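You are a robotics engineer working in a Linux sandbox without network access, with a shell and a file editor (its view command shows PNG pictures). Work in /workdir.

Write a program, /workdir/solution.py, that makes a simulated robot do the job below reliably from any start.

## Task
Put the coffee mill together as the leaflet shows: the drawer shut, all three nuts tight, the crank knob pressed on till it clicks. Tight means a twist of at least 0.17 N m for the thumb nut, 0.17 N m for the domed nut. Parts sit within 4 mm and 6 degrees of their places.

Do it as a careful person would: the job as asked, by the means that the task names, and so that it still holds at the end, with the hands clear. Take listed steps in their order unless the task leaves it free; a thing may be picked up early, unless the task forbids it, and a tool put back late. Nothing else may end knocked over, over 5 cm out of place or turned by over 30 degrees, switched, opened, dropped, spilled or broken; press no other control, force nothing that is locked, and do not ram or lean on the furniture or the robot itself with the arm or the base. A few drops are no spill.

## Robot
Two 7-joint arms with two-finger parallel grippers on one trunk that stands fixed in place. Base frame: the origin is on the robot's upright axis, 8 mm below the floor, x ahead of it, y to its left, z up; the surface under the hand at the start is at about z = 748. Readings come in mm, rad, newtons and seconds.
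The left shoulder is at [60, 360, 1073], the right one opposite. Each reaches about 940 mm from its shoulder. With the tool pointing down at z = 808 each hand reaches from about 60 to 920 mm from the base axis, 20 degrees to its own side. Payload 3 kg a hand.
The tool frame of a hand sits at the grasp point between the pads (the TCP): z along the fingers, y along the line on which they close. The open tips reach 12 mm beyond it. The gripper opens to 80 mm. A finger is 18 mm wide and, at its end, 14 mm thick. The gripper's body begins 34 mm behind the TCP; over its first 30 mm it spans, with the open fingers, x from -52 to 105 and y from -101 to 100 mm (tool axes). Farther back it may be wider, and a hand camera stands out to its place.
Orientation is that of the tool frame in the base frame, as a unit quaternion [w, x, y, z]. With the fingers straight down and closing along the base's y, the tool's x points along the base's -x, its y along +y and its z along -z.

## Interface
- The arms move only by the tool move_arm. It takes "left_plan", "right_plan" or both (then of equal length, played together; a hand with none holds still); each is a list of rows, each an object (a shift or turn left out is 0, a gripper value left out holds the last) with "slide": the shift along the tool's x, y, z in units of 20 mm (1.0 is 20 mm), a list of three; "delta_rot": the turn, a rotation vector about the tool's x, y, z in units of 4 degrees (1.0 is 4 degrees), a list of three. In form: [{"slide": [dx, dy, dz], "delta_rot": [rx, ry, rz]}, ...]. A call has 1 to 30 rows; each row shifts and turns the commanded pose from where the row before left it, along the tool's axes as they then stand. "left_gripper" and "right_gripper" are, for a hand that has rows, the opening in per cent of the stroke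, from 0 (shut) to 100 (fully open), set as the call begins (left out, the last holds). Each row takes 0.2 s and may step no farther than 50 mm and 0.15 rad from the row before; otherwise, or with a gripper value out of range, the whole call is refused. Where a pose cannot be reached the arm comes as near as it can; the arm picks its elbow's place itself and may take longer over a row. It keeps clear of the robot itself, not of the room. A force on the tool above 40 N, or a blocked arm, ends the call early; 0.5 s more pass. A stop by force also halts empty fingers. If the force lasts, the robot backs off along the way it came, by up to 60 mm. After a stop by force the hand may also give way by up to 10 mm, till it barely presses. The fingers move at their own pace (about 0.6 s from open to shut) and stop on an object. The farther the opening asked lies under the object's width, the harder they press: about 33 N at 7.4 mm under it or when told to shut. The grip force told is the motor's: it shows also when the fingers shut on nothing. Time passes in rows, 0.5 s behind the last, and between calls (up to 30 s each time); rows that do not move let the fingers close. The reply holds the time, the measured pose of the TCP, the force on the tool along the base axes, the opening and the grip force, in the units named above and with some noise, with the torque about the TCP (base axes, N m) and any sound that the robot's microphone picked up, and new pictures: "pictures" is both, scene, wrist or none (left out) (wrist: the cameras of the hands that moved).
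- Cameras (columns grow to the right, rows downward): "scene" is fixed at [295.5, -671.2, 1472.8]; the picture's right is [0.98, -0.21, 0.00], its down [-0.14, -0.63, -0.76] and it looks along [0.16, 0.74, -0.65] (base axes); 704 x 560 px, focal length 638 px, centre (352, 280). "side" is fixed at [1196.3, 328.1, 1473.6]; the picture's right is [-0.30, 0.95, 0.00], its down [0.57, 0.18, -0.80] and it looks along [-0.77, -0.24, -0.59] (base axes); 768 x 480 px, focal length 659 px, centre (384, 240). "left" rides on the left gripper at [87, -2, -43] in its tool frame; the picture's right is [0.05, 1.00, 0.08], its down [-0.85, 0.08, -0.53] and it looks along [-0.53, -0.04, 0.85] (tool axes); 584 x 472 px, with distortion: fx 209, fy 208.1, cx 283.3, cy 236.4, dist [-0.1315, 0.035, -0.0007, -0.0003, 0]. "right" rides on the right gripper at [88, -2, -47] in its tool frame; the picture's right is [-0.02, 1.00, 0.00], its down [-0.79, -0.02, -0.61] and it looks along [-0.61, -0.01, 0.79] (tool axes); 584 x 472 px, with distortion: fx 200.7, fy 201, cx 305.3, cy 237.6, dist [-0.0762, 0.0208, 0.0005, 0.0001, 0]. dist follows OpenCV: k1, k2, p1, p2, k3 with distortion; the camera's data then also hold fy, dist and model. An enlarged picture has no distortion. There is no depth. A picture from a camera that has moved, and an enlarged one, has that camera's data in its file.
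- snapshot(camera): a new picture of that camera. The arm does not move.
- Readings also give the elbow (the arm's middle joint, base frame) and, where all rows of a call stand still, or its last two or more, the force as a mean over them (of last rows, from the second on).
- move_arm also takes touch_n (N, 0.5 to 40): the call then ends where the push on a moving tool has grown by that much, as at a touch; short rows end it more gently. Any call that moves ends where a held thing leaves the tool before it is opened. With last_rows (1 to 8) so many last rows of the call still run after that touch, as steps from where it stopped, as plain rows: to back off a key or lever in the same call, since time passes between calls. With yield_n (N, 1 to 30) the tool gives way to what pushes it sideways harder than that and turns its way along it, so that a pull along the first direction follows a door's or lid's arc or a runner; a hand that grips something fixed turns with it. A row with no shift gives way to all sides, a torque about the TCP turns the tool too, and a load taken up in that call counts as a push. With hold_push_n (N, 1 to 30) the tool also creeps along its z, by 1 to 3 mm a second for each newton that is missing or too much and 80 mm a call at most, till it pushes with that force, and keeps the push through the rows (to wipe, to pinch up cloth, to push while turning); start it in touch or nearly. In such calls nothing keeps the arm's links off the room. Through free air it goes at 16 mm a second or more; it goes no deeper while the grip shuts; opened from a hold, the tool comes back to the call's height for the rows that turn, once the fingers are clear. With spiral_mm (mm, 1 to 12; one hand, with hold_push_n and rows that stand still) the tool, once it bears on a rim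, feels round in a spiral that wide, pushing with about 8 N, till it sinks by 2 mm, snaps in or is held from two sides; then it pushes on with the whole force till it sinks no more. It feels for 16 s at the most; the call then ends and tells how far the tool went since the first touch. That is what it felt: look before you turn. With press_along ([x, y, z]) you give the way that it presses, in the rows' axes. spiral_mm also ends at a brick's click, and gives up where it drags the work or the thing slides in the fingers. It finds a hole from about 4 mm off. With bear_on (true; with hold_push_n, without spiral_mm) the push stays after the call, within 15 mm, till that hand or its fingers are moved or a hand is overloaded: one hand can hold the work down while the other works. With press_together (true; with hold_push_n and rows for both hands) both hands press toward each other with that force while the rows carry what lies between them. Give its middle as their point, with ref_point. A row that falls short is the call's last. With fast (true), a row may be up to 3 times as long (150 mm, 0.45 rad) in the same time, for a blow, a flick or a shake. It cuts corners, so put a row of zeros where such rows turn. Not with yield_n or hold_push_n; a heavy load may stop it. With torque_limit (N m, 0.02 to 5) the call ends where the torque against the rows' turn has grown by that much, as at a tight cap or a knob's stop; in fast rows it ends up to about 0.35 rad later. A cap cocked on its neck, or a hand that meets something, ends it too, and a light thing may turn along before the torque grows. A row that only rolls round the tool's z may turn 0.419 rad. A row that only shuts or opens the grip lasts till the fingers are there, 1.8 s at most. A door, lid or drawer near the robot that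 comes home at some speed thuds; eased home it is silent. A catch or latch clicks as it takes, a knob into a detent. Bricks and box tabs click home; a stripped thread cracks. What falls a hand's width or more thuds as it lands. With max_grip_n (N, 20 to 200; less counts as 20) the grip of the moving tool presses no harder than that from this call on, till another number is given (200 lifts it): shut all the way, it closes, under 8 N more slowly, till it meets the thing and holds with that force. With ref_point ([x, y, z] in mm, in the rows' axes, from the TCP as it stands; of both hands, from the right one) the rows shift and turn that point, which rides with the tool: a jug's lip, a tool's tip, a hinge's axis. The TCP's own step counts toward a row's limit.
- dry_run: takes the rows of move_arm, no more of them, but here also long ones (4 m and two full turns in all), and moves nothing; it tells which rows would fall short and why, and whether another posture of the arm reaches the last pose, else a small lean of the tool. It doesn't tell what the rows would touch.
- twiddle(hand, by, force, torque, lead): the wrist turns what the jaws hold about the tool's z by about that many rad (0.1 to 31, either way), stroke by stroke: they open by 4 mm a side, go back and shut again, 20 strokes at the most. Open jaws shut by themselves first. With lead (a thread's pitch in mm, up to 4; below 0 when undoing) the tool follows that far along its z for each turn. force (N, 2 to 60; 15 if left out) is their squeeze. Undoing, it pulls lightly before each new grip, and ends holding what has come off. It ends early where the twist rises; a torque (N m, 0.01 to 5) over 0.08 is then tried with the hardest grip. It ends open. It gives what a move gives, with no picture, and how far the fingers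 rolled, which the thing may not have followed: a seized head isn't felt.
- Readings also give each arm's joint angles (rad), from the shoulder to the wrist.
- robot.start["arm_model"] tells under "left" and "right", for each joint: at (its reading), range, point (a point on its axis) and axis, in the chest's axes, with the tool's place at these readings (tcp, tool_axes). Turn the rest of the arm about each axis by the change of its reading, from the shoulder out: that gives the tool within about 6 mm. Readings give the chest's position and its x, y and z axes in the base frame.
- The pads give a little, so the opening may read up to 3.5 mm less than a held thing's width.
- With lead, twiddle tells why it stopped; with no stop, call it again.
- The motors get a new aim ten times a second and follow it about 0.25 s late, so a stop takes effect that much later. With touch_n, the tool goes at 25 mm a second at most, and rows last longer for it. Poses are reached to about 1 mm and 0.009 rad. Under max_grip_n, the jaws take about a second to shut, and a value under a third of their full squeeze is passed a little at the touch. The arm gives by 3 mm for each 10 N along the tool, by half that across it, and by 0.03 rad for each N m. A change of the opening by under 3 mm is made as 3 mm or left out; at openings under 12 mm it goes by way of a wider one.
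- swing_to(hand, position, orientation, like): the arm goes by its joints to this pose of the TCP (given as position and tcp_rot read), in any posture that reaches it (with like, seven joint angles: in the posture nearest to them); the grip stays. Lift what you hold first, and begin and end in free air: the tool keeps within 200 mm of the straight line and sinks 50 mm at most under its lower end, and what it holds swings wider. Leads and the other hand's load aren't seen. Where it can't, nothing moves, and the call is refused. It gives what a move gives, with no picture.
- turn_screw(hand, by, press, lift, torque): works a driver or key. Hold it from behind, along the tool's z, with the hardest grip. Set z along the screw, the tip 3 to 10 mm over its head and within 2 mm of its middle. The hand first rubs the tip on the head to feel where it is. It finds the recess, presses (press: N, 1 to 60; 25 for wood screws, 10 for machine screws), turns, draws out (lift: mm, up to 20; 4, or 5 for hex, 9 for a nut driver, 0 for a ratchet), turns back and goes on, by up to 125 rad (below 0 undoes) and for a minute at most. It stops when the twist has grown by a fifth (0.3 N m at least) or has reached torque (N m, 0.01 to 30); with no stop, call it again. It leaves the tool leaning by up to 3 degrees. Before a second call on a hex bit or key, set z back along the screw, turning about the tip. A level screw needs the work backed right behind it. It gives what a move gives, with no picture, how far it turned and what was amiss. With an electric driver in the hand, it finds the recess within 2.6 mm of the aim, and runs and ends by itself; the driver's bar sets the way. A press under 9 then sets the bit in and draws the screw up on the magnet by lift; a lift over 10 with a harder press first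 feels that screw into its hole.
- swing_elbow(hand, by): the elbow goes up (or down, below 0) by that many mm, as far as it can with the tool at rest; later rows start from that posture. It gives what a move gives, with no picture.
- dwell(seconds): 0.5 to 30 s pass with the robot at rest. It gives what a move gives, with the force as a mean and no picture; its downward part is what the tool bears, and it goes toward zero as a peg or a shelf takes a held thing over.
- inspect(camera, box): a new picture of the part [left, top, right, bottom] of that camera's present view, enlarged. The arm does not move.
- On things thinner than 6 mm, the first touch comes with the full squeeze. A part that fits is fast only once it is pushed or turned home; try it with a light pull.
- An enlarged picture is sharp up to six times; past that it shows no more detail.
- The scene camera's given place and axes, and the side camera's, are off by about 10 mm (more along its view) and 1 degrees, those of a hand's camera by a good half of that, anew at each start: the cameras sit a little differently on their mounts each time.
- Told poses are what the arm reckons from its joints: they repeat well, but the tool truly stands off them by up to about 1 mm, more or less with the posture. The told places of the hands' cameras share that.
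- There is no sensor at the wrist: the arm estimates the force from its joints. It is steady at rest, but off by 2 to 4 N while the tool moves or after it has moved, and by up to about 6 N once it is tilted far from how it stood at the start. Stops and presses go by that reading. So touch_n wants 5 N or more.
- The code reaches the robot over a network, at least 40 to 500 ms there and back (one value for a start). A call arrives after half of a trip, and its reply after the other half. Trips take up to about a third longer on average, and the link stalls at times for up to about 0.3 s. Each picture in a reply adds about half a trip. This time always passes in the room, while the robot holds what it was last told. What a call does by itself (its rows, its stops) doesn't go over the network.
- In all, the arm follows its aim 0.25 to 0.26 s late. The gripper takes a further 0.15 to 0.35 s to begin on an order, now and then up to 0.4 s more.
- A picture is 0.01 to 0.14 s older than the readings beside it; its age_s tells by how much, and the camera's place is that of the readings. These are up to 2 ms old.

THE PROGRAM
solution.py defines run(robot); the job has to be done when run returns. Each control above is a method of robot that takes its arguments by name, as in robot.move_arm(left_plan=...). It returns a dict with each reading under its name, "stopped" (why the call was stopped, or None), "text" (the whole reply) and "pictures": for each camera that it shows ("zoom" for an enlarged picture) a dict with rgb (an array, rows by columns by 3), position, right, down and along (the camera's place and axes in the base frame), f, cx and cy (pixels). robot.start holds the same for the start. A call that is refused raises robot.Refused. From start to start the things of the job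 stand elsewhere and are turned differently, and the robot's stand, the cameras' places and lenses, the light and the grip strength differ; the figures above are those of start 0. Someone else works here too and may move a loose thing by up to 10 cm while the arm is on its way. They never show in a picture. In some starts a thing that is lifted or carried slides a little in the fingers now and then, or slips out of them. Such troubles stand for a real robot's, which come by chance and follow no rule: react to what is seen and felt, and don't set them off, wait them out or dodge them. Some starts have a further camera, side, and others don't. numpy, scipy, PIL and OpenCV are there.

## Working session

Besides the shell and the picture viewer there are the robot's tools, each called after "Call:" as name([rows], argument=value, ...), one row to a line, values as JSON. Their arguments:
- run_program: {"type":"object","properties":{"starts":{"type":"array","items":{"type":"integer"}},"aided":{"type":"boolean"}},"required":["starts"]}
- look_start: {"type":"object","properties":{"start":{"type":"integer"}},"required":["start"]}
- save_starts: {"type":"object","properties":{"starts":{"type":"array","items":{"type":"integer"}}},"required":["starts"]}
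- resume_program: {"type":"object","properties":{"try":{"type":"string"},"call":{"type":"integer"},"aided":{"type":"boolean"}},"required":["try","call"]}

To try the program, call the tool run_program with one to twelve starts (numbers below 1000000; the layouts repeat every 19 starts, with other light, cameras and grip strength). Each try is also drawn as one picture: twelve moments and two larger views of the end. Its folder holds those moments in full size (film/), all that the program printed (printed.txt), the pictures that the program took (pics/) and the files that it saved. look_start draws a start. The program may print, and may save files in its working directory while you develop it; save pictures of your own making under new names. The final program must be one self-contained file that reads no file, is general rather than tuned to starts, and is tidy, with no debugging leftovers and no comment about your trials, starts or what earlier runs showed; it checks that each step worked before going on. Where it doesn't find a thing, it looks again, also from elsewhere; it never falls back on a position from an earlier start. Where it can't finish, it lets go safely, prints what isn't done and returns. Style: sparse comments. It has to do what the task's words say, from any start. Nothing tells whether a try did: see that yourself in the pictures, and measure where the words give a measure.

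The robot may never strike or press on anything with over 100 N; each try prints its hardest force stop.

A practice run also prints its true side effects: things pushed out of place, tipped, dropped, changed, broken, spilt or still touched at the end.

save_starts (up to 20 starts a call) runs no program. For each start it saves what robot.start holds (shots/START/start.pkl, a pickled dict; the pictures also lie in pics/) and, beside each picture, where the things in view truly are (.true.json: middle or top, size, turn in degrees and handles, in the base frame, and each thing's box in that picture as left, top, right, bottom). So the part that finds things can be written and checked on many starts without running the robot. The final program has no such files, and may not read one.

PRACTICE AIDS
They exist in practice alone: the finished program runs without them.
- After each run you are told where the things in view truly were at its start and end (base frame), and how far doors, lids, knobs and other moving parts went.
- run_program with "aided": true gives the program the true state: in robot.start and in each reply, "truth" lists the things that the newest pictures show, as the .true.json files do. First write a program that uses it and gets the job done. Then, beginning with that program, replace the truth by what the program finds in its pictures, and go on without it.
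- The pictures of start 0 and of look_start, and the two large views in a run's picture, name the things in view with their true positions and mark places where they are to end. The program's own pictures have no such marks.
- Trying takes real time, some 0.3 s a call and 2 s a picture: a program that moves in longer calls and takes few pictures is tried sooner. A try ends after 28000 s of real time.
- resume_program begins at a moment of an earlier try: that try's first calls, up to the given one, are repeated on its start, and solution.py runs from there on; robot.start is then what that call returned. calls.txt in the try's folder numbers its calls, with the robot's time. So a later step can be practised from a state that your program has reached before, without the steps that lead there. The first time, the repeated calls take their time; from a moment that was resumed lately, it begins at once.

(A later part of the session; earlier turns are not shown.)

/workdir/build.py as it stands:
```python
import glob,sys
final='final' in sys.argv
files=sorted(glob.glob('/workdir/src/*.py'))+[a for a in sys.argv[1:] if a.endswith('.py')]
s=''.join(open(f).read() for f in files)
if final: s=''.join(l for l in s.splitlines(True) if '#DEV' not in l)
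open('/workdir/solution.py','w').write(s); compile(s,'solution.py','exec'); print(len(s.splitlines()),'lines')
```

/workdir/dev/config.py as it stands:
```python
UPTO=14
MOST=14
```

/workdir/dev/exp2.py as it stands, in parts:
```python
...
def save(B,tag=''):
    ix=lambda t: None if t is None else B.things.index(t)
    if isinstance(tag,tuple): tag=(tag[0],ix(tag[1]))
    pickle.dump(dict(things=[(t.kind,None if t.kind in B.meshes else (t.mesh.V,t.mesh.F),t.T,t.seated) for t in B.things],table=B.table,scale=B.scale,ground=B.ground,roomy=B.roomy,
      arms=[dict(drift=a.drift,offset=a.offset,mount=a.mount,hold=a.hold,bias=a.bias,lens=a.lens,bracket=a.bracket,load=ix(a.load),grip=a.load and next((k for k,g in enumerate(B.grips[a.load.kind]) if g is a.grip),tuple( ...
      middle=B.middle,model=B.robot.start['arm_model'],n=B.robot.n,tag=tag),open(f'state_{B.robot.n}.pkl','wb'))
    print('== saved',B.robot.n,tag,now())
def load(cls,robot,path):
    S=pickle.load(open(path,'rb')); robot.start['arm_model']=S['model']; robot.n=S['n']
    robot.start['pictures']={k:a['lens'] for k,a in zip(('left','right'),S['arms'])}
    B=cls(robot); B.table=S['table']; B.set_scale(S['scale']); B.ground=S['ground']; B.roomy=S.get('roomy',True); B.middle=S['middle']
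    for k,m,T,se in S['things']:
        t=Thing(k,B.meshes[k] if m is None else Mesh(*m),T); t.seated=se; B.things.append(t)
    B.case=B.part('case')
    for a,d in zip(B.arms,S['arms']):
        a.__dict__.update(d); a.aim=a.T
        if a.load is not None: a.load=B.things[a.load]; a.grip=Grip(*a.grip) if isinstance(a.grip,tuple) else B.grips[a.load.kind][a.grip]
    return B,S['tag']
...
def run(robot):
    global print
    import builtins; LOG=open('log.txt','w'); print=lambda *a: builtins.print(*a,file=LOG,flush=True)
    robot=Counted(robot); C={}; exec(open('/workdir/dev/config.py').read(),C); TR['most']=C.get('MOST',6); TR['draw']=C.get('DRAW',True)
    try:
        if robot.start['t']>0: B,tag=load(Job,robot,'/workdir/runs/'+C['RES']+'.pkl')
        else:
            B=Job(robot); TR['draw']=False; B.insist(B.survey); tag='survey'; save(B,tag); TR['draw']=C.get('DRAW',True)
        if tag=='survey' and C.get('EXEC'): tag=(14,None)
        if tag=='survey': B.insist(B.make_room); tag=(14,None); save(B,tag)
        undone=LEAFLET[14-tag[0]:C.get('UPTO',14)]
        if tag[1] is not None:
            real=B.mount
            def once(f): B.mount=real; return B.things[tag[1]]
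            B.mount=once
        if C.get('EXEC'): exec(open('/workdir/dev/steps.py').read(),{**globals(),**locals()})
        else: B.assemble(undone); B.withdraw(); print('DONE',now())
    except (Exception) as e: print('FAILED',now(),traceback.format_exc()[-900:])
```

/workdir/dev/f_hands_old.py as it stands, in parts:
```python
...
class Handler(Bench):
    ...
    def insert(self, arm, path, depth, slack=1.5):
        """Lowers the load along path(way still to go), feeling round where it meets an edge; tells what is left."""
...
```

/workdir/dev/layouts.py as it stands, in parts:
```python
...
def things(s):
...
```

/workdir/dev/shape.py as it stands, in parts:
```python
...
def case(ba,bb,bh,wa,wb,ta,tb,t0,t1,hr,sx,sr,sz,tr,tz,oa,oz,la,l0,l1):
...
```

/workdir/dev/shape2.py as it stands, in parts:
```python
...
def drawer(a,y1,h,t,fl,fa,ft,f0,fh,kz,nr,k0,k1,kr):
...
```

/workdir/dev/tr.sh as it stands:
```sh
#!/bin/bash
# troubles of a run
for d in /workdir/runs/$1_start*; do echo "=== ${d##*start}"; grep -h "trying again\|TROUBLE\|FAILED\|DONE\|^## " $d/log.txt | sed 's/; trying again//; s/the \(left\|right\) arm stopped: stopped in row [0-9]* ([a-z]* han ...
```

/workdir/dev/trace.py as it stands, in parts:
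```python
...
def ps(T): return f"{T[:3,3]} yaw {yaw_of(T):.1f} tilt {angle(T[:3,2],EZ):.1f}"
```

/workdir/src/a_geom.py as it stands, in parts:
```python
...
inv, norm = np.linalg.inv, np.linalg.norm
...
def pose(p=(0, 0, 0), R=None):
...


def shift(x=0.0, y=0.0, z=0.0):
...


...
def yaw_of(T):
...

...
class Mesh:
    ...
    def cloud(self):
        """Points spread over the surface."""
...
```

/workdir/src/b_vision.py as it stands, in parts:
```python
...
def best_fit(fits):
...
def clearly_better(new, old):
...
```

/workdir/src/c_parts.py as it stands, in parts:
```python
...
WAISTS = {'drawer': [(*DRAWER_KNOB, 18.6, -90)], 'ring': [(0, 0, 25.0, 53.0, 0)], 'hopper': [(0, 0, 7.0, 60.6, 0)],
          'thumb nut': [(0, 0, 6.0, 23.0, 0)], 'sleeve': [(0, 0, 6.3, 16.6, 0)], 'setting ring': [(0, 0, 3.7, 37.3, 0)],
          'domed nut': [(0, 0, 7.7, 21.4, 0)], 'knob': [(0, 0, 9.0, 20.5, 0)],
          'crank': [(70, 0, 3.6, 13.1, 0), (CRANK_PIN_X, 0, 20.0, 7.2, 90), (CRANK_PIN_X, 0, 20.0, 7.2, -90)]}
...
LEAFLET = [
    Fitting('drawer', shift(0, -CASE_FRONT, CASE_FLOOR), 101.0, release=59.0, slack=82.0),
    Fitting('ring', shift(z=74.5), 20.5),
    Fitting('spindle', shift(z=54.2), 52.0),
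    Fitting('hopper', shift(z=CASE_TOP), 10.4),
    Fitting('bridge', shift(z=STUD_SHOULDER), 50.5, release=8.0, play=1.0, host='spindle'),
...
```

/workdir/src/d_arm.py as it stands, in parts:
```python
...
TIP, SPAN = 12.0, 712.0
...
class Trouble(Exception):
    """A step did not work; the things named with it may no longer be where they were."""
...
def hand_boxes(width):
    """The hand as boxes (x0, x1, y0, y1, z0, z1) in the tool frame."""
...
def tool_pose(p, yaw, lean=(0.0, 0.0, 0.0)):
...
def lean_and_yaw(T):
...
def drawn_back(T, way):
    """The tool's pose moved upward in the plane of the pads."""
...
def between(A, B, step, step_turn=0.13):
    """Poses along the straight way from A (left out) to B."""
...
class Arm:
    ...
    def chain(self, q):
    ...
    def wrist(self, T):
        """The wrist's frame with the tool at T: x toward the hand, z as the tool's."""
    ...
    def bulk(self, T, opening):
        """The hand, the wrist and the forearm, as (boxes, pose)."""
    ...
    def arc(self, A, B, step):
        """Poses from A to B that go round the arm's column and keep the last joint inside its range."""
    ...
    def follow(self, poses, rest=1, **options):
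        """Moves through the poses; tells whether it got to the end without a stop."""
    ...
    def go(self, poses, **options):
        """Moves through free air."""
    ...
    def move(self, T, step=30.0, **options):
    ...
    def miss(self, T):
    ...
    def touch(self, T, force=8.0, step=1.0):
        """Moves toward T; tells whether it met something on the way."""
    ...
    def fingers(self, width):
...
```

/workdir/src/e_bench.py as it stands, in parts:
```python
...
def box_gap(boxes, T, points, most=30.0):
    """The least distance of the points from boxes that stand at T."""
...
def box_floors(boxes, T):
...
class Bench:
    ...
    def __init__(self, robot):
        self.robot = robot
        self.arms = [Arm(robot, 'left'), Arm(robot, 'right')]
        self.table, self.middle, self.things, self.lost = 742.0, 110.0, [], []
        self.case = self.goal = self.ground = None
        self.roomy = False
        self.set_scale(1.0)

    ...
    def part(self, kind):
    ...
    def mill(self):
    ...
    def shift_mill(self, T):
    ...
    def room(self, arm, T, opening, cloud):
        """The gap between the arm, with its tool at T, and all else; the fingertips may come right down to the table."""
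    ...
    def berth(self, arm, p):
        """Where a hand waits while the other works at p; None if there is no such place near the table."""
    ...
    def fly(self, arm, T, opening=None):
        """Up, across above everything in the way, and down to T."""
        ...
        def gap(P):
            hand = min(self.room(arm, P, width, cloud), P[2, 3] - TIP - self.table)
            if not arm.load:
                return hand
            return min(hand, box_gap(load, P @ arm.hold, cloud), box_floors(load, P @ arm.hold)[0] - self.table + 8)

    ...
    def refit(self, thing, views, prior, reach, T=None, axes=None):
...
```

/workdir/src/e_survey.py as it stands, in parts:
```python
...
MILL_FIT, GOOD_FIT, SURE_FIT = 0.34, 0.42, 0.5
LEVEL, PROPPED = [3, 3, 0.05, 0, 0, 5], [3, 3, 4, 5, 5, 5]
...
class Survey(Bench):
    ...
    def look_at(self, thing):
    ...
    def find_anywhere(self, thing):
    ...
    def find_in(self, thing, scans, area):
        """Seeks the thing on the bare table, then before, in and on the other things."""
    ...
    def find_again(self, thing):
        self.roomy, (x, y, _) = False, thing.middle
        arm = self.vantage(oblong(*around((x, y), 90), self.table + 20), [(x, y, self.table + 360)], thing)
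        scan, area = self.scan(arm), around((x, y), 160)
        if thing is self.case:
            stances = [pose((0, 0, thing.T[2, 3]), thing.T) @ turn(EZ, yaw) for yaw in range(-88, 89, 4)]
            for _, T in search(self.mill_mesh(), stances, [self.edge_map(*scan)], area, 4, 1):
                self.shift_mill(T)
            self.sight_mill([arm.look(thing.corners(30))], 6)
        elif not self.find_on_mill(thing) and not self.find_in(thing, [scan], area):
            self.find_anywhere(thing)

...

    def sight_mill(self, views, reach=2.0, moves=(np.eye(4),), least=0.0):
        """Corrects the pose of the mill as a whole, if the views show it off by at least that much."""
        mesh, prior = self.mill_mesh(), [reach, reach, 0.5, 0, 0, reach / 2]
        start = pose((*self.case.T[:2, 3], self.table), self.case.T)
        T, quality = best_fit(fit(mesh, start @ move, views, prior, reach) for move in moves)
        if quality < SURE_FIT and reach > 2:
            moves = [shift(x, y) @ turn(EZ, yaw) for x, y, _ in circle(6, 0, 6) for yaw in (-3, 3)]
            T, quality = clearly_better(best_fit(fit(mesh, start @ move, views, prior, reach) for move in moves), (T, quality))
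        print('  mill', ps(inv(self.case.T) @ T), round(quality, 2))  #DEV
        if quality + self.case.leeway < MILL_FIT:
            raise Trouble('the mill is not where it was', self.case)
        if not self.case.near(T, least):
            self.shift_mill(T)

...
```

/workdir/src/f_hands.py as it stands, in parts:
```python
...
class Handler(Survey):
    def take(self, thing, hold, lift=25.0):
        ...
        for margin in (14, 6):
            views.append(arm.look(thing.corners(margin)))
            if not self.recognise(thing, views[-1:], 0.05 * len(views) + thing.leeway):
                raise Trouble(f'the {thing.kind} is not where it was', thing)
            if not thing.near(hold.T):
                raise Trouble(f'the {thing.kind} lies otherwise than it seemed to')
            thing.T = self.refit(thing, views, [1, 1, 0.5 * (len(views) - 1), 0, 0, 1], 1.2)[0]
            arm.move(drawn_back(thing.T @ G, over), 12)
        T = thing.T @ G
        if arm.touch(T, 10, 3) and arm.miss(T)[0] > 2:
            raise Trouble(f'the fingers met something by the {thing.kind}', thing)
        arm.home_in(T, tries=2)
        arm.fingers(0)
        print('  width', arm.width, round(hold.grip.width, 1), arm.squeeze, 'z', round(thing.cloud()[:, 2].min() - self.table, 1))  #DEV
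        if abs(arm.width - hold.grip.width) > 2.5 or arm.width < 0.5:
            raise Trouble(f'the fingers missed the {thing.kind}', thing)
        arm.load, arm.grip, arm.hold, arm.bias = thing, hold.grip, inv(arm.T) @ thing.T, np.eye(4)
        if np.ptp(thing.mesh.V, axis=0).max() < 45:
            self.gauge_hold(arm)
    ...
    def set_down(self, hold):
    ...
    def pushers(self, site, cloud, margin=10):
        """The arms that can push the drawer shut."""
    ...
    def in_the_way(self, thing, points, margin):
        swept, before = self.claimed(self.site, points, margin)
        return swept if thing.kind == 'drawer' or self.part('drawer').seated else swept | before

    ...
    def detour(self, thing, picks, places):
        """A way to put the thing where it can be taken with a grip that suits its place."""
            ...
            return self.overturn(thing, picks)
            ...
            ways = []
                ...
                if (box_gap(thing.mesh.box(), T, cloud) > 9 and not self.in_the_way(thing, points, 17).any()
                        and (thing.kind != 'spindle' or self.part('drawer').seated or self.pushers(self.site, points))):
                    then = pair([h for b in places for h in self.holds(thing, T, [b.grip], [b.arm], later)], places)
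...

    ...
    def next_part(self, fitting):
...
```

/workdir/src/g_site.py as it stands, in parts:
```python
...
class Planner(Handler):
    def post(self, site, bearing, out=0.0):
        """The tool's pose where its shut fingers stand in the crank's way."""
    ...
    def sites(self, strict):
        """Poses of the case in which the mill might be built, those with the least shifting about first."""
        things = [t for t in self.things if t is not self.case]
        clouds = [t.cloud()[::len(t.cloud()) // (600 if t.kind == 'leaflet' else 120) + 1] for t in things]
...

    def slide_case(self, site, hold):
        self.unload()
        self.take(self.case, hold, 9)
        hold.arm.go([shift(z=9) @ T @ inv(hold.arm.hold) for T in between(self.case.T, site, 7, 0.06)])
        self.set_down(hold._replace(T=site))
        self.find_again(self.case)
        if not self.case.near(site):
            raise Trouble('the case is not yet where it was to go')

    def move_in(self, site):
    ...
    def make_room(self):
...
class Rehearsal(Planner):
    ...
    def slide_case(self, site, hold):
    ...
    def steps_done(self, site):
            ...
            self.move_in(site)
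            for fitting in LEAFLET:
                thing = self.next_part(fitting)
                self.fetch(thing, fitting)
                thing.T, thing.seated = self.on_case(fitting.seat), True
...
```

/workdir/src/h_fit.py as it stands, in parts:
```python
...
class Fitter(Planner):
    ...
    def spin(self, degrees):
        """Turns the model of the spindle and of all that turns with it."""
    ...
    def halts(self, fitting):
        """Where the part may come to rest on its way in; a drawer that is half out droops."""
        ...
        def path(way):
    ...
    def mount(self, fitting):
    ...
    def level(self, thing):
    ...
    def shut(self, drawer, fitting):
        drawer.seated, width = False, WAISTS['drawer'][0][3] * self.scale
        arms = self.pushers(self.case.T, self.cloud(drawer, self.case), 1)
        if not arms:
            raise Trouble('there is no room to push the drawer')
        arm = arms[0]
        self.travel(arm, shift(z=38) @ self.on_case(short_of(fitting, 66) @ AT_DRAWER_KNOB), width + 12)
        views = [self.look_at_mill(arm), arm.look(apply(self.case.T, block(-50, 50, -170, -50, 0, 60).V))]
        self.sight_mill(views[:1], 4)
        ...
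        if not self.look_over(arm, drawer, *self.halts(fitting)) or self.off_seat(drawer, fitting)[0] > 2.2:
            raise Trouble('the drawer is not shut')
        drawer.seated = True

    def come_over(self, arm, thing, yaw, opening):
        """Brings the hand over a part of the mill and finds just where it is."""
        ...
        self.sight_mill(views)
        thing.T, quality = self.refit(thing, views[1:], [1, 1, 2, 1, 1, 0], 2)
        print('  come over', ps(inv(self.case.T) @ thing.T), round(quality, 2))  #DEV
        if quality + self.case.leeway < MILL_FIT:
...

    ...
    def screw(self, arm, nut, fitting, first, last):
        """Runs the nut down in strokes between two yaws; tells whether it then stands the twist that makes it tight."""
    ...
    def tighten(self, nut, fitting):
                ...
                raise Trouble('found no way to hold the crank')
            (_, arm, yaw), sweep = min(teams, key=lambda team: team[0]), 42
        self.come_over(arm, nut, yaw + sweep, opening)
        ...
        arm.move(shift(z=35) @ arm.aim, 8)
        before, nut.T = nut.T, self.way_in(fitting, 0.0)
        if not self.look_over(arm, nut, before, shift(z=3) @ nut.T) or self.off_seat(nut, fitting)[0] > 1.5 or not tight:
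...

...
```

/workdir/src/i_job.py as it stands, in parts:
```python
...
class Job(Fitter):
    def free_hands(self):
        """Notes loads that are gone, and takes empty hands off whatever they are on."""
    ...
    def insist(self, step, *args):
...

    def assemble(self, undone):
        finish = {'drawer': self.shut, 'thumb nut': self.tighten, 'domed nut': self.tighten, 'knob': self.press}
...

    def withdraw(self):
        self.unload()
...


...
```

```bash
cd /workdir && cat > /tmp/e.py <<'E'
import sys; sys.path.insert(0,'/workdir/dev'); from ed import *
sub("arms=[dict(drift=a.drift,","at=[(a.told,a.q,a.elbow,a.width) for a in B.arms],arms=[dict(drift=a.drift,")
E
python3 /tmp/e.py; printf "EXEC=1\nDRAW=False\nRES='043_start92/state_181'\n" > dev/config.py; cat > dev/steps.py <<'E'
a=B.arms[1]; print(ps(a.T),lean_and_yaw(a.T),a.q,a.elbow,a.width,[box_gap(*b,B.cloud()) for b in a.bulk(a.T,a.width)], a.chain(a.q)[1], a.wrist(a.T)[:3,3])
print(ps(B.arms[0].T))
robot.snapshot(camera='scene'); robot.snapshot(camera='right'); robot.snapshot(camera='left')
E
python3 build.py dev/trace.py dev/exp2.py
```

```text
2569 lines
```

Call:
resume_program(try="043_start92", call=181)

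```text
start 92: the program ran to its end; ended at 331 s after 3 calls; force stops 1, the hardest at 62 N; side effects: none; picture: runs/044_start92/film.png
truly, at the start (base frame, mm): mill case middle [620.0, 184.0, 817.0], turned -76.0 degrees; grounds drawer middle [474.0, 303.0, 758.0], turned -95.0 degrees; burr ring middle [684.0, 497.0, 751.0], turned 104.0 degrees; burr spindle middle [495.0, 168.0, 805.0], turned 82.0 degrees; bean hopper middle [549.0, 481.0, 759.0], turned 118.0 degrees; bridge bar middle [672.0, -37.0, 752.0], turned -50.0 degrees; half lid middle [512.0, -148.0, 747.0], turned -166.0 degrees; half lid middle [615.0, -210.0, 747.0], turned -12.0 degrees; spacer sleeve middle [618.0, 299.0, 741.0], turned 168.0 degrees; setting ring middle [788.0, -116.0, 739.0], turned 152.0 degrees; crank arm middle [473.0, 20.0, 747.0], turned 96.0 degrees; thumb nut middle [522.0, 28.0, 741.0], turned -145.0 degrees; thumb nut middle [405.0, 191.0, 741.0], turned 177.0 degrees; domed nut middle [499.0, 79.0, 744.0], turned -121.0 degrees; crank knob middle [659.0, 76.0, 749.0], turned 12.0 degrees; parts rest middle [660.0, -43.0, 742.0], turned -55.0 degrees
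truly, at the end (base frame, mm): mill case middle [541.0, 243.0, 817.0], turned -130.0 degrees; grounds drawer middle [479.0, 294.0, 769.0], turned -130.0 degrees; burr ring middle [684.0, 497.0, 751.0], turned 104.0 degrees; burr spindle middle [540.0, -56.0, 805.0], turned 91.0 degrees; bean hopper middle [549.0, 481.0, 759.0], turned 118.0 degrees; bridge bar middle [672.0, -37.0, 752.0], turned -50.0 degrees; half lid middle [512.0, -148.0, 747.0], turned -166.0 degrees; half lid middle [615.0, -210.0, 747.0], turned -12.0 degrees; spacer sleeve middle [618.0, 299.0, 741.0], turned 168.0 degrees; setting ring middle [788.0, -116.0, 739.0], turned 152.0 degrees; crank arm middle [473.0, 20.0, 747.0], turned 96.0 degrees; thumb nut middle [522.0, 28.0, 741.0], turned -145.0 degrees; thumb nut middle [405.0, 191.0, 741.0], turned 177.0 degrees; domed nut middle [499.0, 79.0, 744.0], turned -121.0 degrees; crank knob middle [661.0, 69.0, 749.0], turned -51.0 degrees; spindle holder middle [618.0, 374.0, 746.0], turned 122.0 degrees
```

```bash
cd /workdir && cat runs/044_start92/log.txt; ls runs/044_start92/pics; python3 -c "
import cv2,glob,numpy as np
fs=sorted(glob.glob('runs/044_start92/pics/*.png'))[-3:]
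cv2.imwrite('v/a.png',np.hstack([cv2.resize(cv2.imread(f),(560,450)) for f in fs]))"
```

```text
   > 330.5 left stopped in row 30 (right hand): the force on the tool passed its limit at 62 N (the readings are from after the stop); the commanded pose is now the measured one
   > 330.5 right stopped in row 30 (right hand): the force on the tool passed its limit at 62 N (the readings are from after the stop); the commanded pose is now the measured one
[500.76 151.78 898.35] yaw -56.1 tilt 143.2 (array([-0.34, -0.54,  0.  ]), np.float64(128.2738709983133)) [ 0.68  0.65  0.38  1.68 -1.01  1.12 -0.65] [ 235.9 -176.9 1279.1] 31.1 [np.float64(20.37832906258451), 30.0, 30.0] [[  60.32 -359.26 1073.21]
 [  60.32 -359.26 1073.21]
 [ 208.31 -238.31 1324.86]
 [ 236.26 -176.08 1278.54]
 [ 388.33  134.51 1092.32]
 [ 388.33  134.51 1092.32]
 [ 449.35  183.4   977.97]] [ 350.51  142.04 1065.45]
[ 219.62  638.07 1142.31] yaw 179.8 tilt 179.8
208_scene.json
208_scene.png
209_right.json
209_right.png
210_left.json
210_left.png
```

View /workdir/v/a.png

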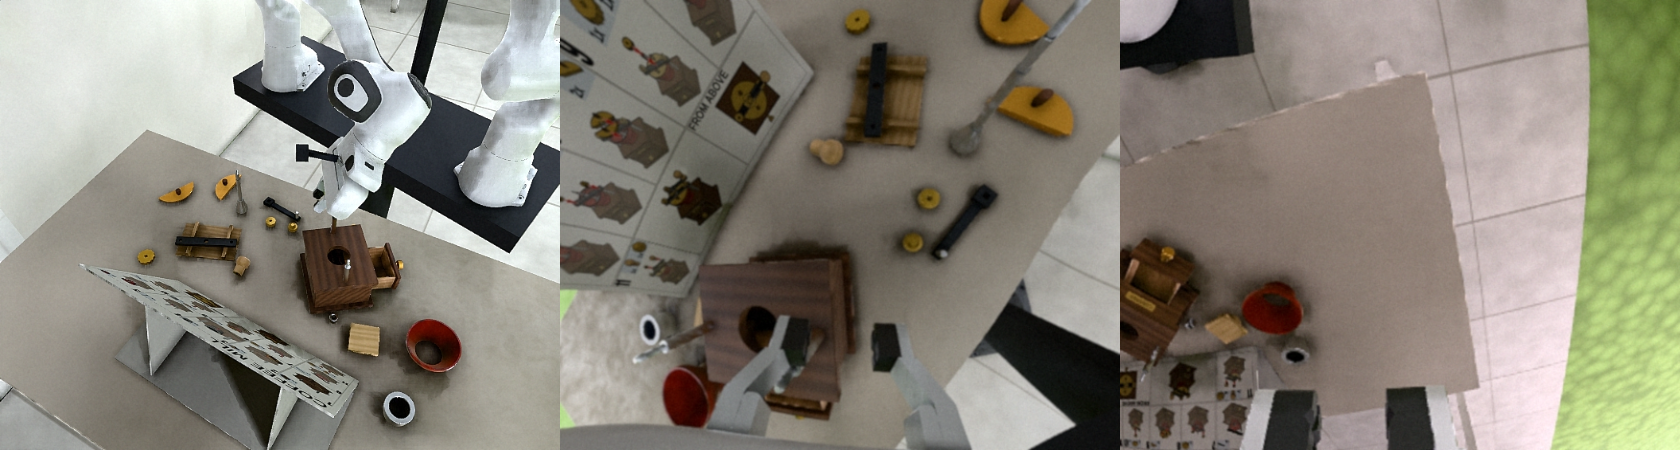

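```bash
cd /workdir && cat > dev/ctx.sh <<'E'
#!/bin/bash
# ctx.sh run start pattern before after [width]
grep -v "^  mill.* 0\.[5-9][0-9]*$\|bias\|elbow\|^== saved\|times; it has\|torque grew\|^    peck" /workdir/runs/$1_start$2/log.txt | grep -m${7:-1} -B$4 -A$5 "$3" | cut -c1-${6:-170}
E
chmod +x dev/ctx.sh; dev/ctx.sh 043 83 "passed its limit" 5 2; echo; dev/ctx.sh 043 84 "passed its limit" 5 16; echo; dev/ctx.sh 043 79 "was blocked" 5 6
```

```text
carry crank to [ 380.67 -224.19  735.06] yaw -120.0 tilt 0.0
take crank right 3.8 lean 15 open 14 t=1023 n=557
   > 1029.8 left left hand out of reach, approached as far as the arm can: row 1
  see crank [ 376.57 -373.03  735.03] yaw 123.2 tilt 0.0 0.61 0.0
  see crank [ 376.66 -372.97  735.03] yaw 123.3 tilt 0.0 0.63 0.0
   > 1038.8 right stopped in row 11 (right hand): the force on the tool passed its limit at 40 N (the readings are from after the stop); the commanded pose is now the mea
  width 20.7 20.5 26.3 z 0.1
  inhand [0.   0.53 0.32] yaw -0.1 tilt 0.3 0.71 20.7 vs grip [-0.22 -0.29 -0.14] yaw -0.1 tilt 0.3

   stroke 84 -0.0 20.7 [-0.8 -2.7  2.1] -0.15 False
   stroke 84 -0.2 20.1 [ 0.9 -2.4  2.3] -0.01 False
   stroke 60 -0.5 20.7 [ 0.3 -3.7  1.3] 0.0 False
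   stroke 84 -0.5 20.1 [-1.4 -1.2  0.8] -0.17 False
   stroke 60 -0.5 20.1 [ 1.7 -1.4  1.3] -0.11 False
   > 1514.8 left stopped in row 5 (right hand): the force on the tool passed its limit at 40 N (the readings are from after the stop); the commanded pose is now the measu
   stroke 31 -0.5 20.1 [ 1.2 -3.2  0.7] -0.15 True
the fingers lost the domed nut; trying again
!! TROUBLE t=1523 n=719 tighten>screw>stroke 
  mill [-0.04  0.08 -0.06] yaw 0.0 tilt 0.0 0.44
  come over [ -0.49  -0.35 189.83] yaw 14.1 tilt 0.5 0.23
the domed nut is not where it was; trying again
!! TROUBLE t=1544 n=729 tighten>come_over 
  mill [-0.04  0.07 -0.12] yaw -0.0 tilt 0.0 0.45
  come over [ -0.38  -0.26 189.43] yaw 14.1 tilt 0.8 0.25
the domed nut is not where it was; trying again
!! TROUBLE t=1567 n=745 tighten>come_over 
  mill [-0.02  0.03 -0.05] yaw 0.1 tilt 0.0 0.44
  come over [ -0.76  -0.62 188.11] yaw 14.1 tilt 0.6 0.25
   > 1596.4 left left hand out of reach, approached as far as the arm can: row 1
  post (np.float64(0.6632276686472636), np.float64(0.28490896518355485)) [ 1.7 -3.2  1.5]
   stroke 84 3.0 20.1 [-1.2  1.3 -1. ] 0.01 False

   stroke 84 -0.1 20.5 [ 0.6  0.  -0.1] 0.02 False
   stroke 84 -0.3 19.8 [0.1 3.1 0.5] 0.04 False
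   stroke 35 -0.6 19.8 [-1.5  1.4  1.6] 0.0 True
   stroke 9 -0.6 19.8 [-0.1  0.3 -1.5] 0.05 True
   stroke 30 -0.6 19.8 [ 0.4 -2.1 -1.8] 0.1 False
   > 1687.2 right stopped in row 3 (left hand): the arm was blocked (arm near the other arm); the commanded pose is now the measured one
the right arm stopped: stopped in row 3 (left hand): the arm was blocked (arm near the other arm); the commanded pose is now the measured one; trying again
!! TROUBLE t=1687 n=769 tighten>move>go 
   > 1704.9 left left hand out of reach, approached as far as the arm can: row 1
  mill [-0.07  0.07 -0.03] yaw -0.2 tilt 0.0 0.46
  come over [  0.35  -0.85 181.31] yaw -0.3 tilt 0.2 0.66
  post (np.float64(3.2070526472666443), np.float64(0.28802491890792586)) [0.  1.7 2.1]
```

```bash
cd /workdir && sed -n '/mounted domed/,/crank \[/p' runs/043_start84/log.txt | grep "stroke\|post\|mounted\|over" | awk '/stroke/{printf "%s/%s/%s/%s%s ", $2,$3,$4,$(NF-1),($NF=="True"?"!":""); next} {print ""; print substr($0,1,100)}'; grep "  width" runs/043_start84/log.txt | tail -2; dev/ctx.sh 043 85 "passed its limit" 14 12 150; echo;  dev/ctx.sh 043 91 "met something" 5 14 150
```

```text
 mounted domed nut [6.46 0.32 0.4 ] t=1319 n=638

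  come over [  0.17  -0.18 191.2 ] yaw 90.2 tilt 0.3 0.68

  post (np.float64(0.26247318280542903), np.float64(0.37524945544396693)) [-0.4  2.1  3.3]
84/6.1/20.1/-0.1 84/5.8/20.7/0.1 84/5.6/20.4/-0.13 84/5.4/20.1/0.01 84/5.1/20.7/-0.09 84/4.9/20.7/-0.13 84/4.7/20.1/-0.17 84/4.4/20.7/0.01 84/4.2/20.7/-0.03 84/4.0/20.1/-0.12 84/3.7/20.7/-0.07 84/3.5/20.7/-0.16 84/3.3/20.1/0.04 84/3.0/20.7/-0.02 84/2.8/20.7/-0.16 84/2.6/20.1/-0.03 84/2.3/20.7/-0.11 84/2.1/20.4/-0.2 84/1.9/20.1/-0.11 84/1.6/20.7/-0.11 84/1.4/20.4/0.1 84/1.2/20.1/0.0 84/0.9/20.7/-0.08 84/0.7/20.4/-0.03 84/0.5/20.1/-0.04 84/0.2/20.7/0.0 84/-0.0/20.7/-0.15 84/-0.2/20.1/-0.01 60/-0.5/20.7/0.0 84/-0.5/20.1/-0.17 60/-0.5/20.1/-0.11 31/-0.5/20.1/-0.15! TROUBLE/t=1523/n=719/n=719 
  come over [ -0.49  -0.35 189.83] yaw 14.1 tilt 0.5 0.23

!! TROUBLE t=1544 n=729 tighten>come_over 

  come over [ -0.38  -0.26 189.43] yaw 14.1 tilt 0.8 0.25

!! TROUBLE t=1567 n=745 tighten>come_over 

  come over [ -0.76  -0.62 188.11] yaw 14.1 tilt 0.6 0.25

  post (np.float64(0.6632276686472636), np.float64(0.28490896518355485)) [ 1.7 -3.2  1.5]
84/3.0/20.1/0.01 84/2.7/20.1/0.19 84/2.5/20.7/0.15 84/2.3/20.1/0.3 84/2.0/20.1/0.19 84/1.8/20.1/0.3 84/1.6/20.1/0.08 84/1.3/20.1/0.25 84/1.1/20.1/0.07 84/0.9/20.1/0.1 84/0.6/20.1/0.14 84/0.4/20.1/0.16 84/0.2/20.1/0.08 84/-0.1/20.1/0.09 84/-0.3/20.1/0.11 17/-0.5/20.1/-0.05! 60/-0.5/20.4/0.25 84/-0.5/20.1/-0.09 20/-0.5/20.4/-0.03! 19/-0.5/20.1/-0.01! 30/-0.5/20.7/0.15 
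  over domed nut [ -0.01  -0.09 185.2 ] yaw 0.6 tilt 0.1 [0.67, 0.67, 0.68] T: d[1.   0.45 0.78] yaw
  width 20.1 21.3 30.6 z 0.2
  width 29.6 29.7 30.8 z 0.1
take setting ring right 1.0 lean 0 open 14 t=1016 n=558
  see setting ring [ 431.22 -144.3   749.83] yaw 46.7 tilt 0.0 0.64 0.0
  see setting ring [ 431.35 -144.5   749.96] yaw 46.7 tilt 0.0 0.61 0.0
  width 36.7 38.0 43.2 z 0.5
  inhand [ 0.22 -0.13 -2.94] yaw -0.9 tilt 1.1 0.63 36.5 vs grip [ 0.17 -0.1   2.98] yaw 0.7 tilt 0.9
  host [ 0.    0.   55.21] yaw 180.0 tilt 0.1 [ -0.11   0.06 195.21] [(42, 0.65), (42, 0.65), (43, 0.65), (41, 0.65), (69, 0.49), (73, 0.48)] T:spi ya
  inhand [-0.09  0.46 -0.29] yaw 0.0 tilt 0.3 0.66 36.5 vs grip [-0.13  0.23  3.27] yaw 0.7 tilt 1.2
  down to 0.44 [ 0.15 -0.59] [ 0.3 -1.2  6. ] t=1046 n=579
  over setting ring [ -0.42   0.54 168.38] yaw -179.9 tilt 0.3 [0.62, 0.62, 0.64, 0.25, 0.19, 0.18, 0.11, 0.1, 0.09] T: d[0.15 0.02 0.33] yaw 1 tilt 0
 mounted setting ring [0.3  0.59 0.34] t=1051 n=585
carry crank to [ 311.35 -226.84  749.77] yaw -30.0 tilt 0.0
take crank right 4.2 lean 15 open 14 t=1051 n=585
  see crank [ 316.03 -365.49  749.78] yaw 4.9 tilt 0.0 0.72 0.0
  see crank [ 315.99 -365.39  749.78] yaw 4.9 tilt 0.0 0.72 0.0
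   > 1065.3 right stopped in row 2 (right hand): the force on the tool passed its limit at 40 N (the readings are from after the stop); the commanded 
the right arm stopped: stopped in row 2 (right hand): the force on the tool passed its limit at 40 N (the readings are from after the stop); the comma
!! TROUBLE t=1065 n=592 mount>put_on>fetch>carry>take>home_in>move>go 
carry crank to [ 311.35 -226.84  749.77] yaw -30.0 tilt 0.0
take crank right 4.2 lean 15 open 14 t=1070 n=595
  see crank [ 316.28 -365.53  749.93] yaw 4.9 tilt 0.0 0.71 0.0
  see crank [ 316.24 -365.29  749.93] yaw 4.9 tilt 0.0 0.72 0.0
   > 1078.6 right stopped in row 11 (right hand): the force on the tool passed its limit at 40 N (the readings are from after the stop); the commanded
  width 13.0 13.4 42.9 z 0.3
   > 1083.1 right stopped in row 6 (right hand): the held thing left the tool; the commanded pose is now the measured one
the right arm stopped: stopped in row 6 (right hand): the held thing left the tool; the commanded pose is now the measured one; trying again
!! TROUBLE t=1083 n=604 mount>put_on>fetch>carry>take>move>go 
 find crank [([316.0, -359.0], 0.64), ([316.0, -360.0], 0.6), ([413.0, -354.0], 0.45)]

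 mounted lid [0.   0.25 1.86] t=1067 n=543
carry sleeve to [648.   436.   737.79] yaw -15.0 tilt 0.0
take sleeve left 7.7 lean 36 open 14 t=1067 n=543
  see sleeve [659.47 210.06 737.83] yaw 0.7 tilt 0.0 0.54 0.0
  see sleeve [659.73 210.54 737.85] yaw 3.0 tilt 0.0 0.52 0.0
the fingers met something by the sleeve; trying again
!! TROUBLE t=1089 n=550 mount>put_on>fetch>carry>take 
  other crank [('[ 714.97 -120.16  737.8 ] yaw -61.1 tilt 0.0', np.float64(0.54))]
 find sleeve [([659.0, 210.0], 0.54), ([660.0, 216.0], 0.41), ([664.0, 209.0], 0.41)]
  see sleeve [659.29 210.15 737.79] yaw -0.3 tilt 0.0 0.62 0.0
carry sleeve to [648.   436.   737.79] yaw -15.0 tilt 0.0
take sleeve left 7.5 lean 36 open 14 t=1106 n=562
  see sleeve [659.37 209.81 737.79] yaw 0.3 tilt 0.0 0.53 0.0
  see sleeve [659.65 210.6  737.81] yaw 2.6 tilt 0.0 0.54 0.0
the fingers met something by the sleeve; trying again
!! TROUBLE t=1119 n=568 mount>put_on>fetch>carry>take 
 find sleeve [([659.0, 210.0], 0.55), ([660.0, 216.0], 0.41), ([654.0, 206.0], 0.39)]
  see sleeve [659.45 209.93 737.79] yaw 1.6 tilt 0.0 0.64 0.0
carry sleeve to [648.   436.   737.79] yaw -15.0 tilt 0.0
take sleeve left 7.6 lean 36 open 14 t=1136 n=580
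```

```bash
cd /workdir && dev/ctx.sh 043 87 "has turned in" 7 9 150; echo;  dev/ctx.sh 043 87 "lid did not" 6 6 150; echo; dev/ctx.sh 043 79 "is not yet" 5 7 150; grep -B3 -m1 "met something" runs/043_start91/log.txt | cut -c1-250 | grep ">"
```

```text
  inhand [ 0.32 -0.18  0.64] yaw -0.5 tilt 1.6 0.59 3.6 vs grip [-0.18 -0.44 -0.01] yaw 0.3 tilt 1.6
  inhand [ 0.32 -0.42  0.12] yaw -0.2 tilt 1.8 0.61 3.6 vs grip [ 1.3  -0.7  -1.46] yaw 0.5 tilt 0.5
  mill [-1.02  7.84  0.01] yaw 0.0 tilt 0.0 0.47
  drawer in 1.6 [1.8 1.1 0. ]
  inhand [-0.46  2.69 -5.44] yaw 0.6 tilt 5.2 0.54 3.6 vs grip [3.31 0.04 1.84] yaw -0.2 tilt 5.4
  drawer in 0.5 [-4.3 -2.7 -0.9]
  inhand [ 0.5   1.67 -0.32] yaw -0.9 tilt 5.3 0.49 3.6 vs grip [ 5.75 -0.58 -0.16] yaw 0.5 tilt 10.7
the drawer has turned in the fingers; trying again
!! TROUBLE t=283 n=143 mount>put_on>slide_in>check_hold 
carry drawer to [ 566.71 -303.22  736.47] yaw -60.0 tilt 0.0
  inhand [-0.12  0.65 -0.17] yaw 0.0 tilt 0.3 0.5 3.6 vs grip [-0.52  0.26  0.05] yaw -0.1 tilt 0.3
  set down [-0.35 -0.25  3.11] yaw 0.1 tilt 0.3
take drawer right 3.5 lean 20 open 14 t=308 n=154
  see drawer [ 566.83 -302.09  736.48] yaw -58.7 tilt 0.0 0.59 0.0
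  see drawer [ 567.1  -302.23  736.49] yaw -58.7 tilt 0.0 0.51 0.0
  width 3.6 3.7 28.3 z 0.6
  inhand [-0.19 -1.87 -0.46] yaw 0.2 tilt 2.0 0.61 3.6 vs grip [0.66 0.3  0.99] yaw -0.2 tilt 1.9

  see lid [ 479.57 -283.58  736.52] yaw 146.8 tilt 0.0 0.7 0.0
  see lid [ 479.7  -283.66  736.55] yaw 147.1 tilt 0.0 0.66 0.0
  width 12.6 12.6 27.6 z 0.7
  inhand [-1.07  0.37 -1.22] yaw -1.2 tilt 0.6 0.69 12.6 vs grip [-0.39 -0.48  1.6 ] yaw 1.6 tilt 0.9
  inhand [-0.05 -0.33  0.02] yaw -0.9 tilt 0.1 0.7 12.6 vs grip [-0.52  0.11  1.51] yaw 2.5 tilt 0.8
  down to 4.19 [ 0.67 -1.2 ] [0.5 0.  1.4] t=972 n=527
the lid did not go in; trying again
!! TROUBLE t=980 n=531 mount>put_on 
  inhand [-0.28 -0.2  -0.56] yaw 1.5 tilt 3.3 0.59 12.0 vs grip [ 0.18 -0.86  3.77] yaw 1.0 tilt 3.6
  inhand [ 0.1   0.3  -0.58] yaw -0.5 tilt 0.4 0.63 12.0 vs grip [ 0.42 -0.72  4.19] yaw 1.5 tilt 3.2
  down to 2.07 [ 0.23 -1.11] [-1.  -1.1  2.6] t=996 n=544
  over lid [ -0.16  -0.56 143.23] yaw -0.7 tilt 0.3 [0.69, 0.69, 0.69, 0.69, 0.63] T: d[-0.1   0.03  1.  ] yaw -1 tilt 0
 mounted lid [0.56 0.58 0.26] t=1001 n=550

take case left 1.1 lean 0 open 14 t=141 n=71
  see case [459.44 324.86 732.65] yaw -102.0 tilt 0.0 0.71 0.0
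  see case [459.57 325.31 732.66] yaw -102.0 tilt 0.0 0.72 0.0
  width 40.7 41.0 38.3 z 1.1
  set down [-0.81  0.27 12.04] yaw -0.9 tilt 0.2
the case is not yet where it was to go; trying again
!! TROUBLE t=207 n=95 make_room>move_in>slide_case 
site 0.1 [479.2  364.52 732.68] yaw -37.8 tilt 0.0 from [479.2  364.52 732.68] yaw -37.8 tilt 0.0
carry drawer to [372.   135.49 732.65] yaw 0.0 tilt 0.0
take drawer left 1.3 lean 0 open 14 t=214 n=97
  see drawer [274.67 704.73 732.63] yaw 173.0 tilt 0.0 0.15 0.0
the drawer is not where it was; trying again
!! TROUBLE t=241 n=99 mount>put_on>fetch>carry>take 
```

```bash
cd /workdir && grep -B14 -m1 "is not yet" runs/043_start79/log.txt | cut -c1-330 | grep "site\|>\|mill"; grep -h -A4 "^take case" runs/0{39,43}_start*/log.txt | grep "set down"; grep -h -A6 "^take case" runs/0{39,43}_start*/log.txt | grep ">" | cut -c1-150 | head; grep -B1 "met something" runs/043_start91/log.txt | cut -c1-250
```

```text
site 2.1 [479.66 365.11 732.65] yaw -26.9 tilt 0.0 from [459.66 325.11 732.65] yaw -101.9 tilt 0.0
  mill [3.12 1.76 0.03] yaw 1.1 tilt 0.0 0.7
  set down [-0.64  0.26  6.4 ] yaw -0.3 tilt 0.2
  set down [0.39 0.61 0.86] yaw 0.2 tilt 0.5
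  set down [ 0.06 -0.12  0.19] yaw 0.5 tilt 0.5
  set down [-0.52  0.3   0.67] yaw 0.5 tilt 0.3
  set down [-0.11  0.2   2.68] yaw 0.3 tilt 0.6
  set down [1.12 1.49 3.23] yaw 0.1 tilt 0.8
  set down [-0.81  0.27 12.04] yaw -0.9 tilt 0.2
  set down [ 0.11 -0.2   3.99] yaw 0.1 tilt 0.6
  set down [-0.33 -0.45  2.69] yaw -0.3 tilt 0.8
  set down [0.24 0.46 0.1 ] yaw -0.2 tilt 0.5
  set down [ 0.82 -0.36  2.83] yaw -0.0 tilt 0.6
  set down [ 0.17 -0.17 -0.18] yaw -0.5 tilt 0.4
  set down [-0.13  0.01  0.66] yaw 0.2 tilt 0.6
   > 240.2 right right hand out of reach, approached as far as the arm can: row 1
  see sleeve [659.73 210.54 737.85] yaw 3.0 tilt 0.0 0.52 0.0
the fingers met something by the sleeve; trying again
--
  see sleeve [659.65 210.6  737.81] yaw 2.6 tilt 0.0 0.54 0.0
the fingers met something by the sleeve; trying again
```

```bash
cd /workdir && cat > /tmp/e.py <<'E'
import sys; sys.path.insert(0,'/workdir/dev'); from ed import *
sub("hand = min(self.room(arm, P, width, cloud), P[2, 3] - TIP - self.table)","hand = min(self.room(arm, P, width, cloud), box_gap(hand_boxes(0)[:10], P, cloud), P[2, 3] - TIP - self.table)")
sub("""        T = thing.T @ G
        if arm.touch(T, 10, 3) and arm.miss(T)[0] > 2:
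""","""        floor = min(thing.cloud()[:, 2].min(), self.table + 1) + 1.3
        T = shift(z=max(floor - box_floors(hand_boxes(hold.opening), thing.T @ G).min(), 0)) @ thing.T @ G
        course = between(arm.aim, drawn_back(T, 4), 3) + between(drawn_back(T, 4), T, 1)
        if not arm.follow(course, touch_n=12) and arm.miss(T)[0] > 2:
""")
sub("""        thing.T, quality = self.refit(thing, views[1:], [1, 1, 2, 1, 1, 0], 2)
""","""        fits = [self.refit(thing, views[1:], [1, 1, 2, 1, 1, 0], 2, shift(z=z) @ thing.T) for z in (0, -3, -6, 3)]
        thing.T, quality = clearly_better(best_fit(fits), fits[0])
""")
cut('h_fit.py',"            (_, arm, yaw), sweep = min(teams","        before, nut.T = nut.T","""            (_, arm, yaw), sweep = min(teams, key=lambda team: team[0]), 40
        self.come_over(arm, nut, yaw, opening)
        other = self.other(arm)
        if fitting.host:
            self.fly(other, shift(z=30) @ self.post(self.case.T, yaw, 80), 0)
            other.move(self.post(self.case.T, yaw, 30), 12)
            other.move(self.post(self.case.T, yaw), 6)
            print('  post', other.miss(self.post(self.case.T, yaw)), other.force)  #DEV
        above = arm.aim
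        try:
            arm.move(tool_pose(above[:3, 3], yaw + sweep))
            tight = self.screw(arm, nut, fitting, yaw + sweep, yaw - sweep)
        finally:
            arm.fingers(opening)
            lifted = pose(above[:3, 3], arm.aim)
            arm.go(between(arm.aim, lifted, 8) + arm.arc(lifted, above, 8))
            if fitting.host:
                other.move(self.post(self.case.T, yaw - 5, 30), 6)
                other.move(shift(z=30) @ self.post(self.case.T, yaw, 80), 12)
                self.fly(other, self.berth(other, nut.middle))
                self.spin(yaw + 13 - yaw_of(self.part('crank').T))
                self.level(self.part('crank'))
""")
# combined retry
cut('i_job.py','    def assemble(','    def withdraw','''    def fit_part(self, fitting):
        thing = self.mount(fitting)
        finish = {'drawer': self.shut, 'thumb nut': self.tighten, 'domed nut': self.tighten, 'knob': self.press}
        if fitting.kind in finish:
            save(self, (15 - len(self.mill()) + 1, thing))  #DEV
            try:
                finish[fitting.kind](thing, fitting)
            except Exception as trouble:
                print(traceback.format_exc() if not isinstance(trouble, Trouble) else '>'.join(f.name for f in traceback.extract_tb(trouble.__traceback__)))  #DEV
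                thing.seated, thing.guesses = False, list(inv(self.case.T) @ self.halts(fitting))
                raise Trouble(str(trouble), self.case, thing)

    def assemble(self, undone):
        while undone:
            self.insist(self.fit_part, undone[0])
            if undone[0].kind in ('domed nut', 'knob'):
                self.insist(self.point_crank)
            undone.pop(0)
            save(self, (len(undone), None))  #DEV

''')
cut('e_survey.py',"        elif not self.find_on_mill(thing) and","    def sight_mill","""            return
        T, quality = self.find_on_mill(thing)
        if quality > SURE_FIT or not self.find_in(thing, [scan], area):
            thing.T = T
            if quality < GOOD_FIT:
                self.find_anywhere(thing)
        thing.guesses = []

    def find_on_mill(self, thing):
        starts = [self.case.T @ T for T in thing.guesses]
        if not starts:
            return thing.T, 0.0
        thing.T = starts[len(starts) // 2]
        views = [self.look_at(thing)]
        T, quality = best_fit(self.refit(thing, views, PROPPED, 4, T) for T in starts)
        print('  on mill?', ps(inv(self.case.T) @ T), round(quality, 2))  #DEV
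        return T, quality

""")
# no room to push
sub("        self.roomy = False\n        self.set_scale","        self.roomy = self.closed = False\n        self.set_scale")
sub("thing.kind == 'drawer' or self.part('drawer').seated else","thing.kind == 'drawer' or self.closed else")
sub("thing.kind != 'spindle' or self.part('drawer').seated or","thing.kind != 'spindle' or self.closed or")
sub("things = [t for t in self.things if t is not self.case]","things = [t for t in self.things if t not in self.mill()]")
sub("""        drawer.seated, width = False, WAISTS['drawer'][0][3] * self.scale
        arms = self.pushers(self.case.T, self.cloud(drawer, self.case), 1)
        if not arms:
            raise Trouble('there is no room to push the drawer')
        arm = arms[0]
""","""        arms = self.pushers(self.case.T, self.cloud(drawer, self.case), 1)
        if not arms:
            self.make_room()
            raise Trouble('there was no room to push the drawer')
        arm, width, drawer.seated = arms[0], WAISTS['drawer'][0][3] * self.scale, False
""")
sub("""            raise Trouble('the drawer is not shut')
        drawer.seated = True""","""            raise Trouble('the drawer is not shut')
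        drawer.seated = self.closed = True""")
sub("""        self.take(self.case, hold, 9)
        hold.arm.go([shift(z=9) @ T @ inv(hold.arm.hold) for T in between(self.case.T, site, 7, 0.06)])
        self.set_down(hold._replace(T=site))
""","""        self.take(self.case, hold, 9)
        start = self.case.T
        hold.arm.go([shift(z=9) @ T @ inv(hold.arm.hold) for T in between(start, site, 7, 0.06)])
        self.set_down(hold._replace(T=site))
        self.case.T = start
        self.shift_mill(site)
""")
sub("""    def slide_case(self, site, hold):
        self.case.T = site
""","""    def slide_case(self, site, hold):
        self.shift_mill(site)
""")
sub("""            for fitting in LEAFLET:
                thing = self.next_part(fitting)
                self.fetch""","""            for fitting in LEAFLET[len(self.mill()) - 1:]:
                thing, self.closed = self.next_part(fitting), fitting.kind != 'drawer'
                self.fetch""")
sub("    B.case=B.part('case')\n","    B.case=B.part('case'); B.closed=B.part('drawer').seated and S['tag']!=(14,B.things.index(B.part('drawer')))\n")
E
python3 /tmp/e.py; printf "EXEC=1\nDRAW=False\nMOST=8\nRES='043_start92/state_181'\n" > dev/config.py; cat > dev/steps.py <<'E'
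B.free_hands(); B.assemble(LEAFLET[:2]); print('DONE')
E
python3 build.py dev/trace.py dev/exp2.py
```

```text
2591 lines
```

Call:
resume_program(try="043_start92", call=181)

```text
start 92: the program ran to its end; ended at 567 s after 134 calls; force stops 2, the hardest at 62 N; side effects: none; picture: runs/045_start92/film.png
truly, at the start (base frame, mm): mill case middle [620.0, 184.0, 817.0], turned -76.0 degrees; grounds drawer middle [474.0, 303.0, 758.0], turned -95.0 degrees; burr ring middle [684.0, 497.0, 751.0], turned 104.0 degrees; burr spindle middle [495.0, 168.0, 805.0], turned 82.0 degrees; bean hopper middle [549.0, 481.0, 759.0], turned 118.0 degrees; bridge bar middle [672.0, -37.0, 752.0], turned -50.0 degrees; half lid middle [512.0, -148.0, 747.0], turned -166.0 degrees; half lid middle [615.0, -210.0, 747.0], turned -12.0 degrees; spacer sleeve middle [618.0, 299.0, 741.0], turned 168.0 degrees; setting ring middle [788.0, -116.0, 739.0], turned 152.0 degrees; crank arm middle [473.0, 20.0, 747.0], turned 96.0 degrees; thumb nut middle [522.0, 28.0, 741.0], turned -145.0 degrees; thumb nut middle [405.0, 191.0, 741.0], turned 177.0 degrees; domed nut middle [499.0, 79.0, 744.0], turned -121.0 degrees; crank knob middle [659.0, 76.0, 749.0], turned 12.0 degrees; parts rest middle [660.0, -43.0, 742.0], turned -55.0 degrees
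truly, at the end (base frame, mm): mill case middle [561.0, 169.0, 817.0], turned -131.0 degrees; grounds drawer middle [544.0, 183.0, 770.0], turned -131.0 degrees; burr ring middle [562.0, 168.0, 826.0], turned 48.0 degrees; burr spindle middle [540.0, -56.0, 805.0], turned 91.0 degrees; bean hopper middle [549.0, 481.0, 759.0], turned 118.0 degrees; bridge bar middle [672.0, -37.0, 752.0], turned -50.0 degrees; half lid middle [512.0, -148.0, 747.0], turned -166.0 degrees; half lid middle [615.0, -210.0, 747.0], turned -12.0 degrees; spacer sleeve middle [618.0, 299.0, 741.0], turned 168.0 degrees; setting ring middle [788.0, -116.0, 739.0], turned 152.0 degrees; crank arm middle [473.0, 20.0, 747.0], turned 96.0 degrees; thumb nut middle [522.0, 28.0, 741.0], turned -145.0 degrees; thumb nut middle [405.0, 191.0, 741.0], turned 177.0 degrees; domed nut middle [709.0, -164.0, 744.0], turned -102.0 degrees; crank knob middle [661.0, 69.0, 749.0], turned -51.0 degrees; spindle holder middle [618.0, 374.0, 746.0], turned 122.0 degrees
```

```bash
cd /workdir && dev/tr.sh 045;  grep "site\|on mill\|drawer at\|over dr\|^carry" runs/045_start92/log.txt | cut -c1-150
```

```text
=== 92
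the right arm stopped: stopped in row 4 (right hand): the force on the tool passed its limit at 49 N (the readings are from after  t=337 n=185 fit_part 
there was no room to push the drawer t=464 n=250 fit_part 
DONE
  on mill? [   2.02 -115.81    7.91] yaw 0.1 tilt 4.0 0.61
site 1.7 [559.3  169.67 736.04] yaw -131.5 tilt 0.0 from [539.3  249.67 736.04] yaw -131.5 tilt 0.0
carry domed nut to [ 708.   -164.    736.24] yaw 60.0 tilt 0.0
  on mill? [   2.06 -115.53    7.17] yaw -0.0 tilt 4.0 0.67
  drawer at [   0.91 -115.41    8.73] yaw 0.0 tilt 3.5 0.61 
  over drawer [  0.7  -58.19  11.67] yaw -0.1 tilt 0.0 [0.03, 0.62, 0.63, 0.34, 0.34, 0.14, 0.12, 0.08, 0.08, 0.05, 0.03, 0.02, 0.03, 0.03, 0.03, 0.03
```

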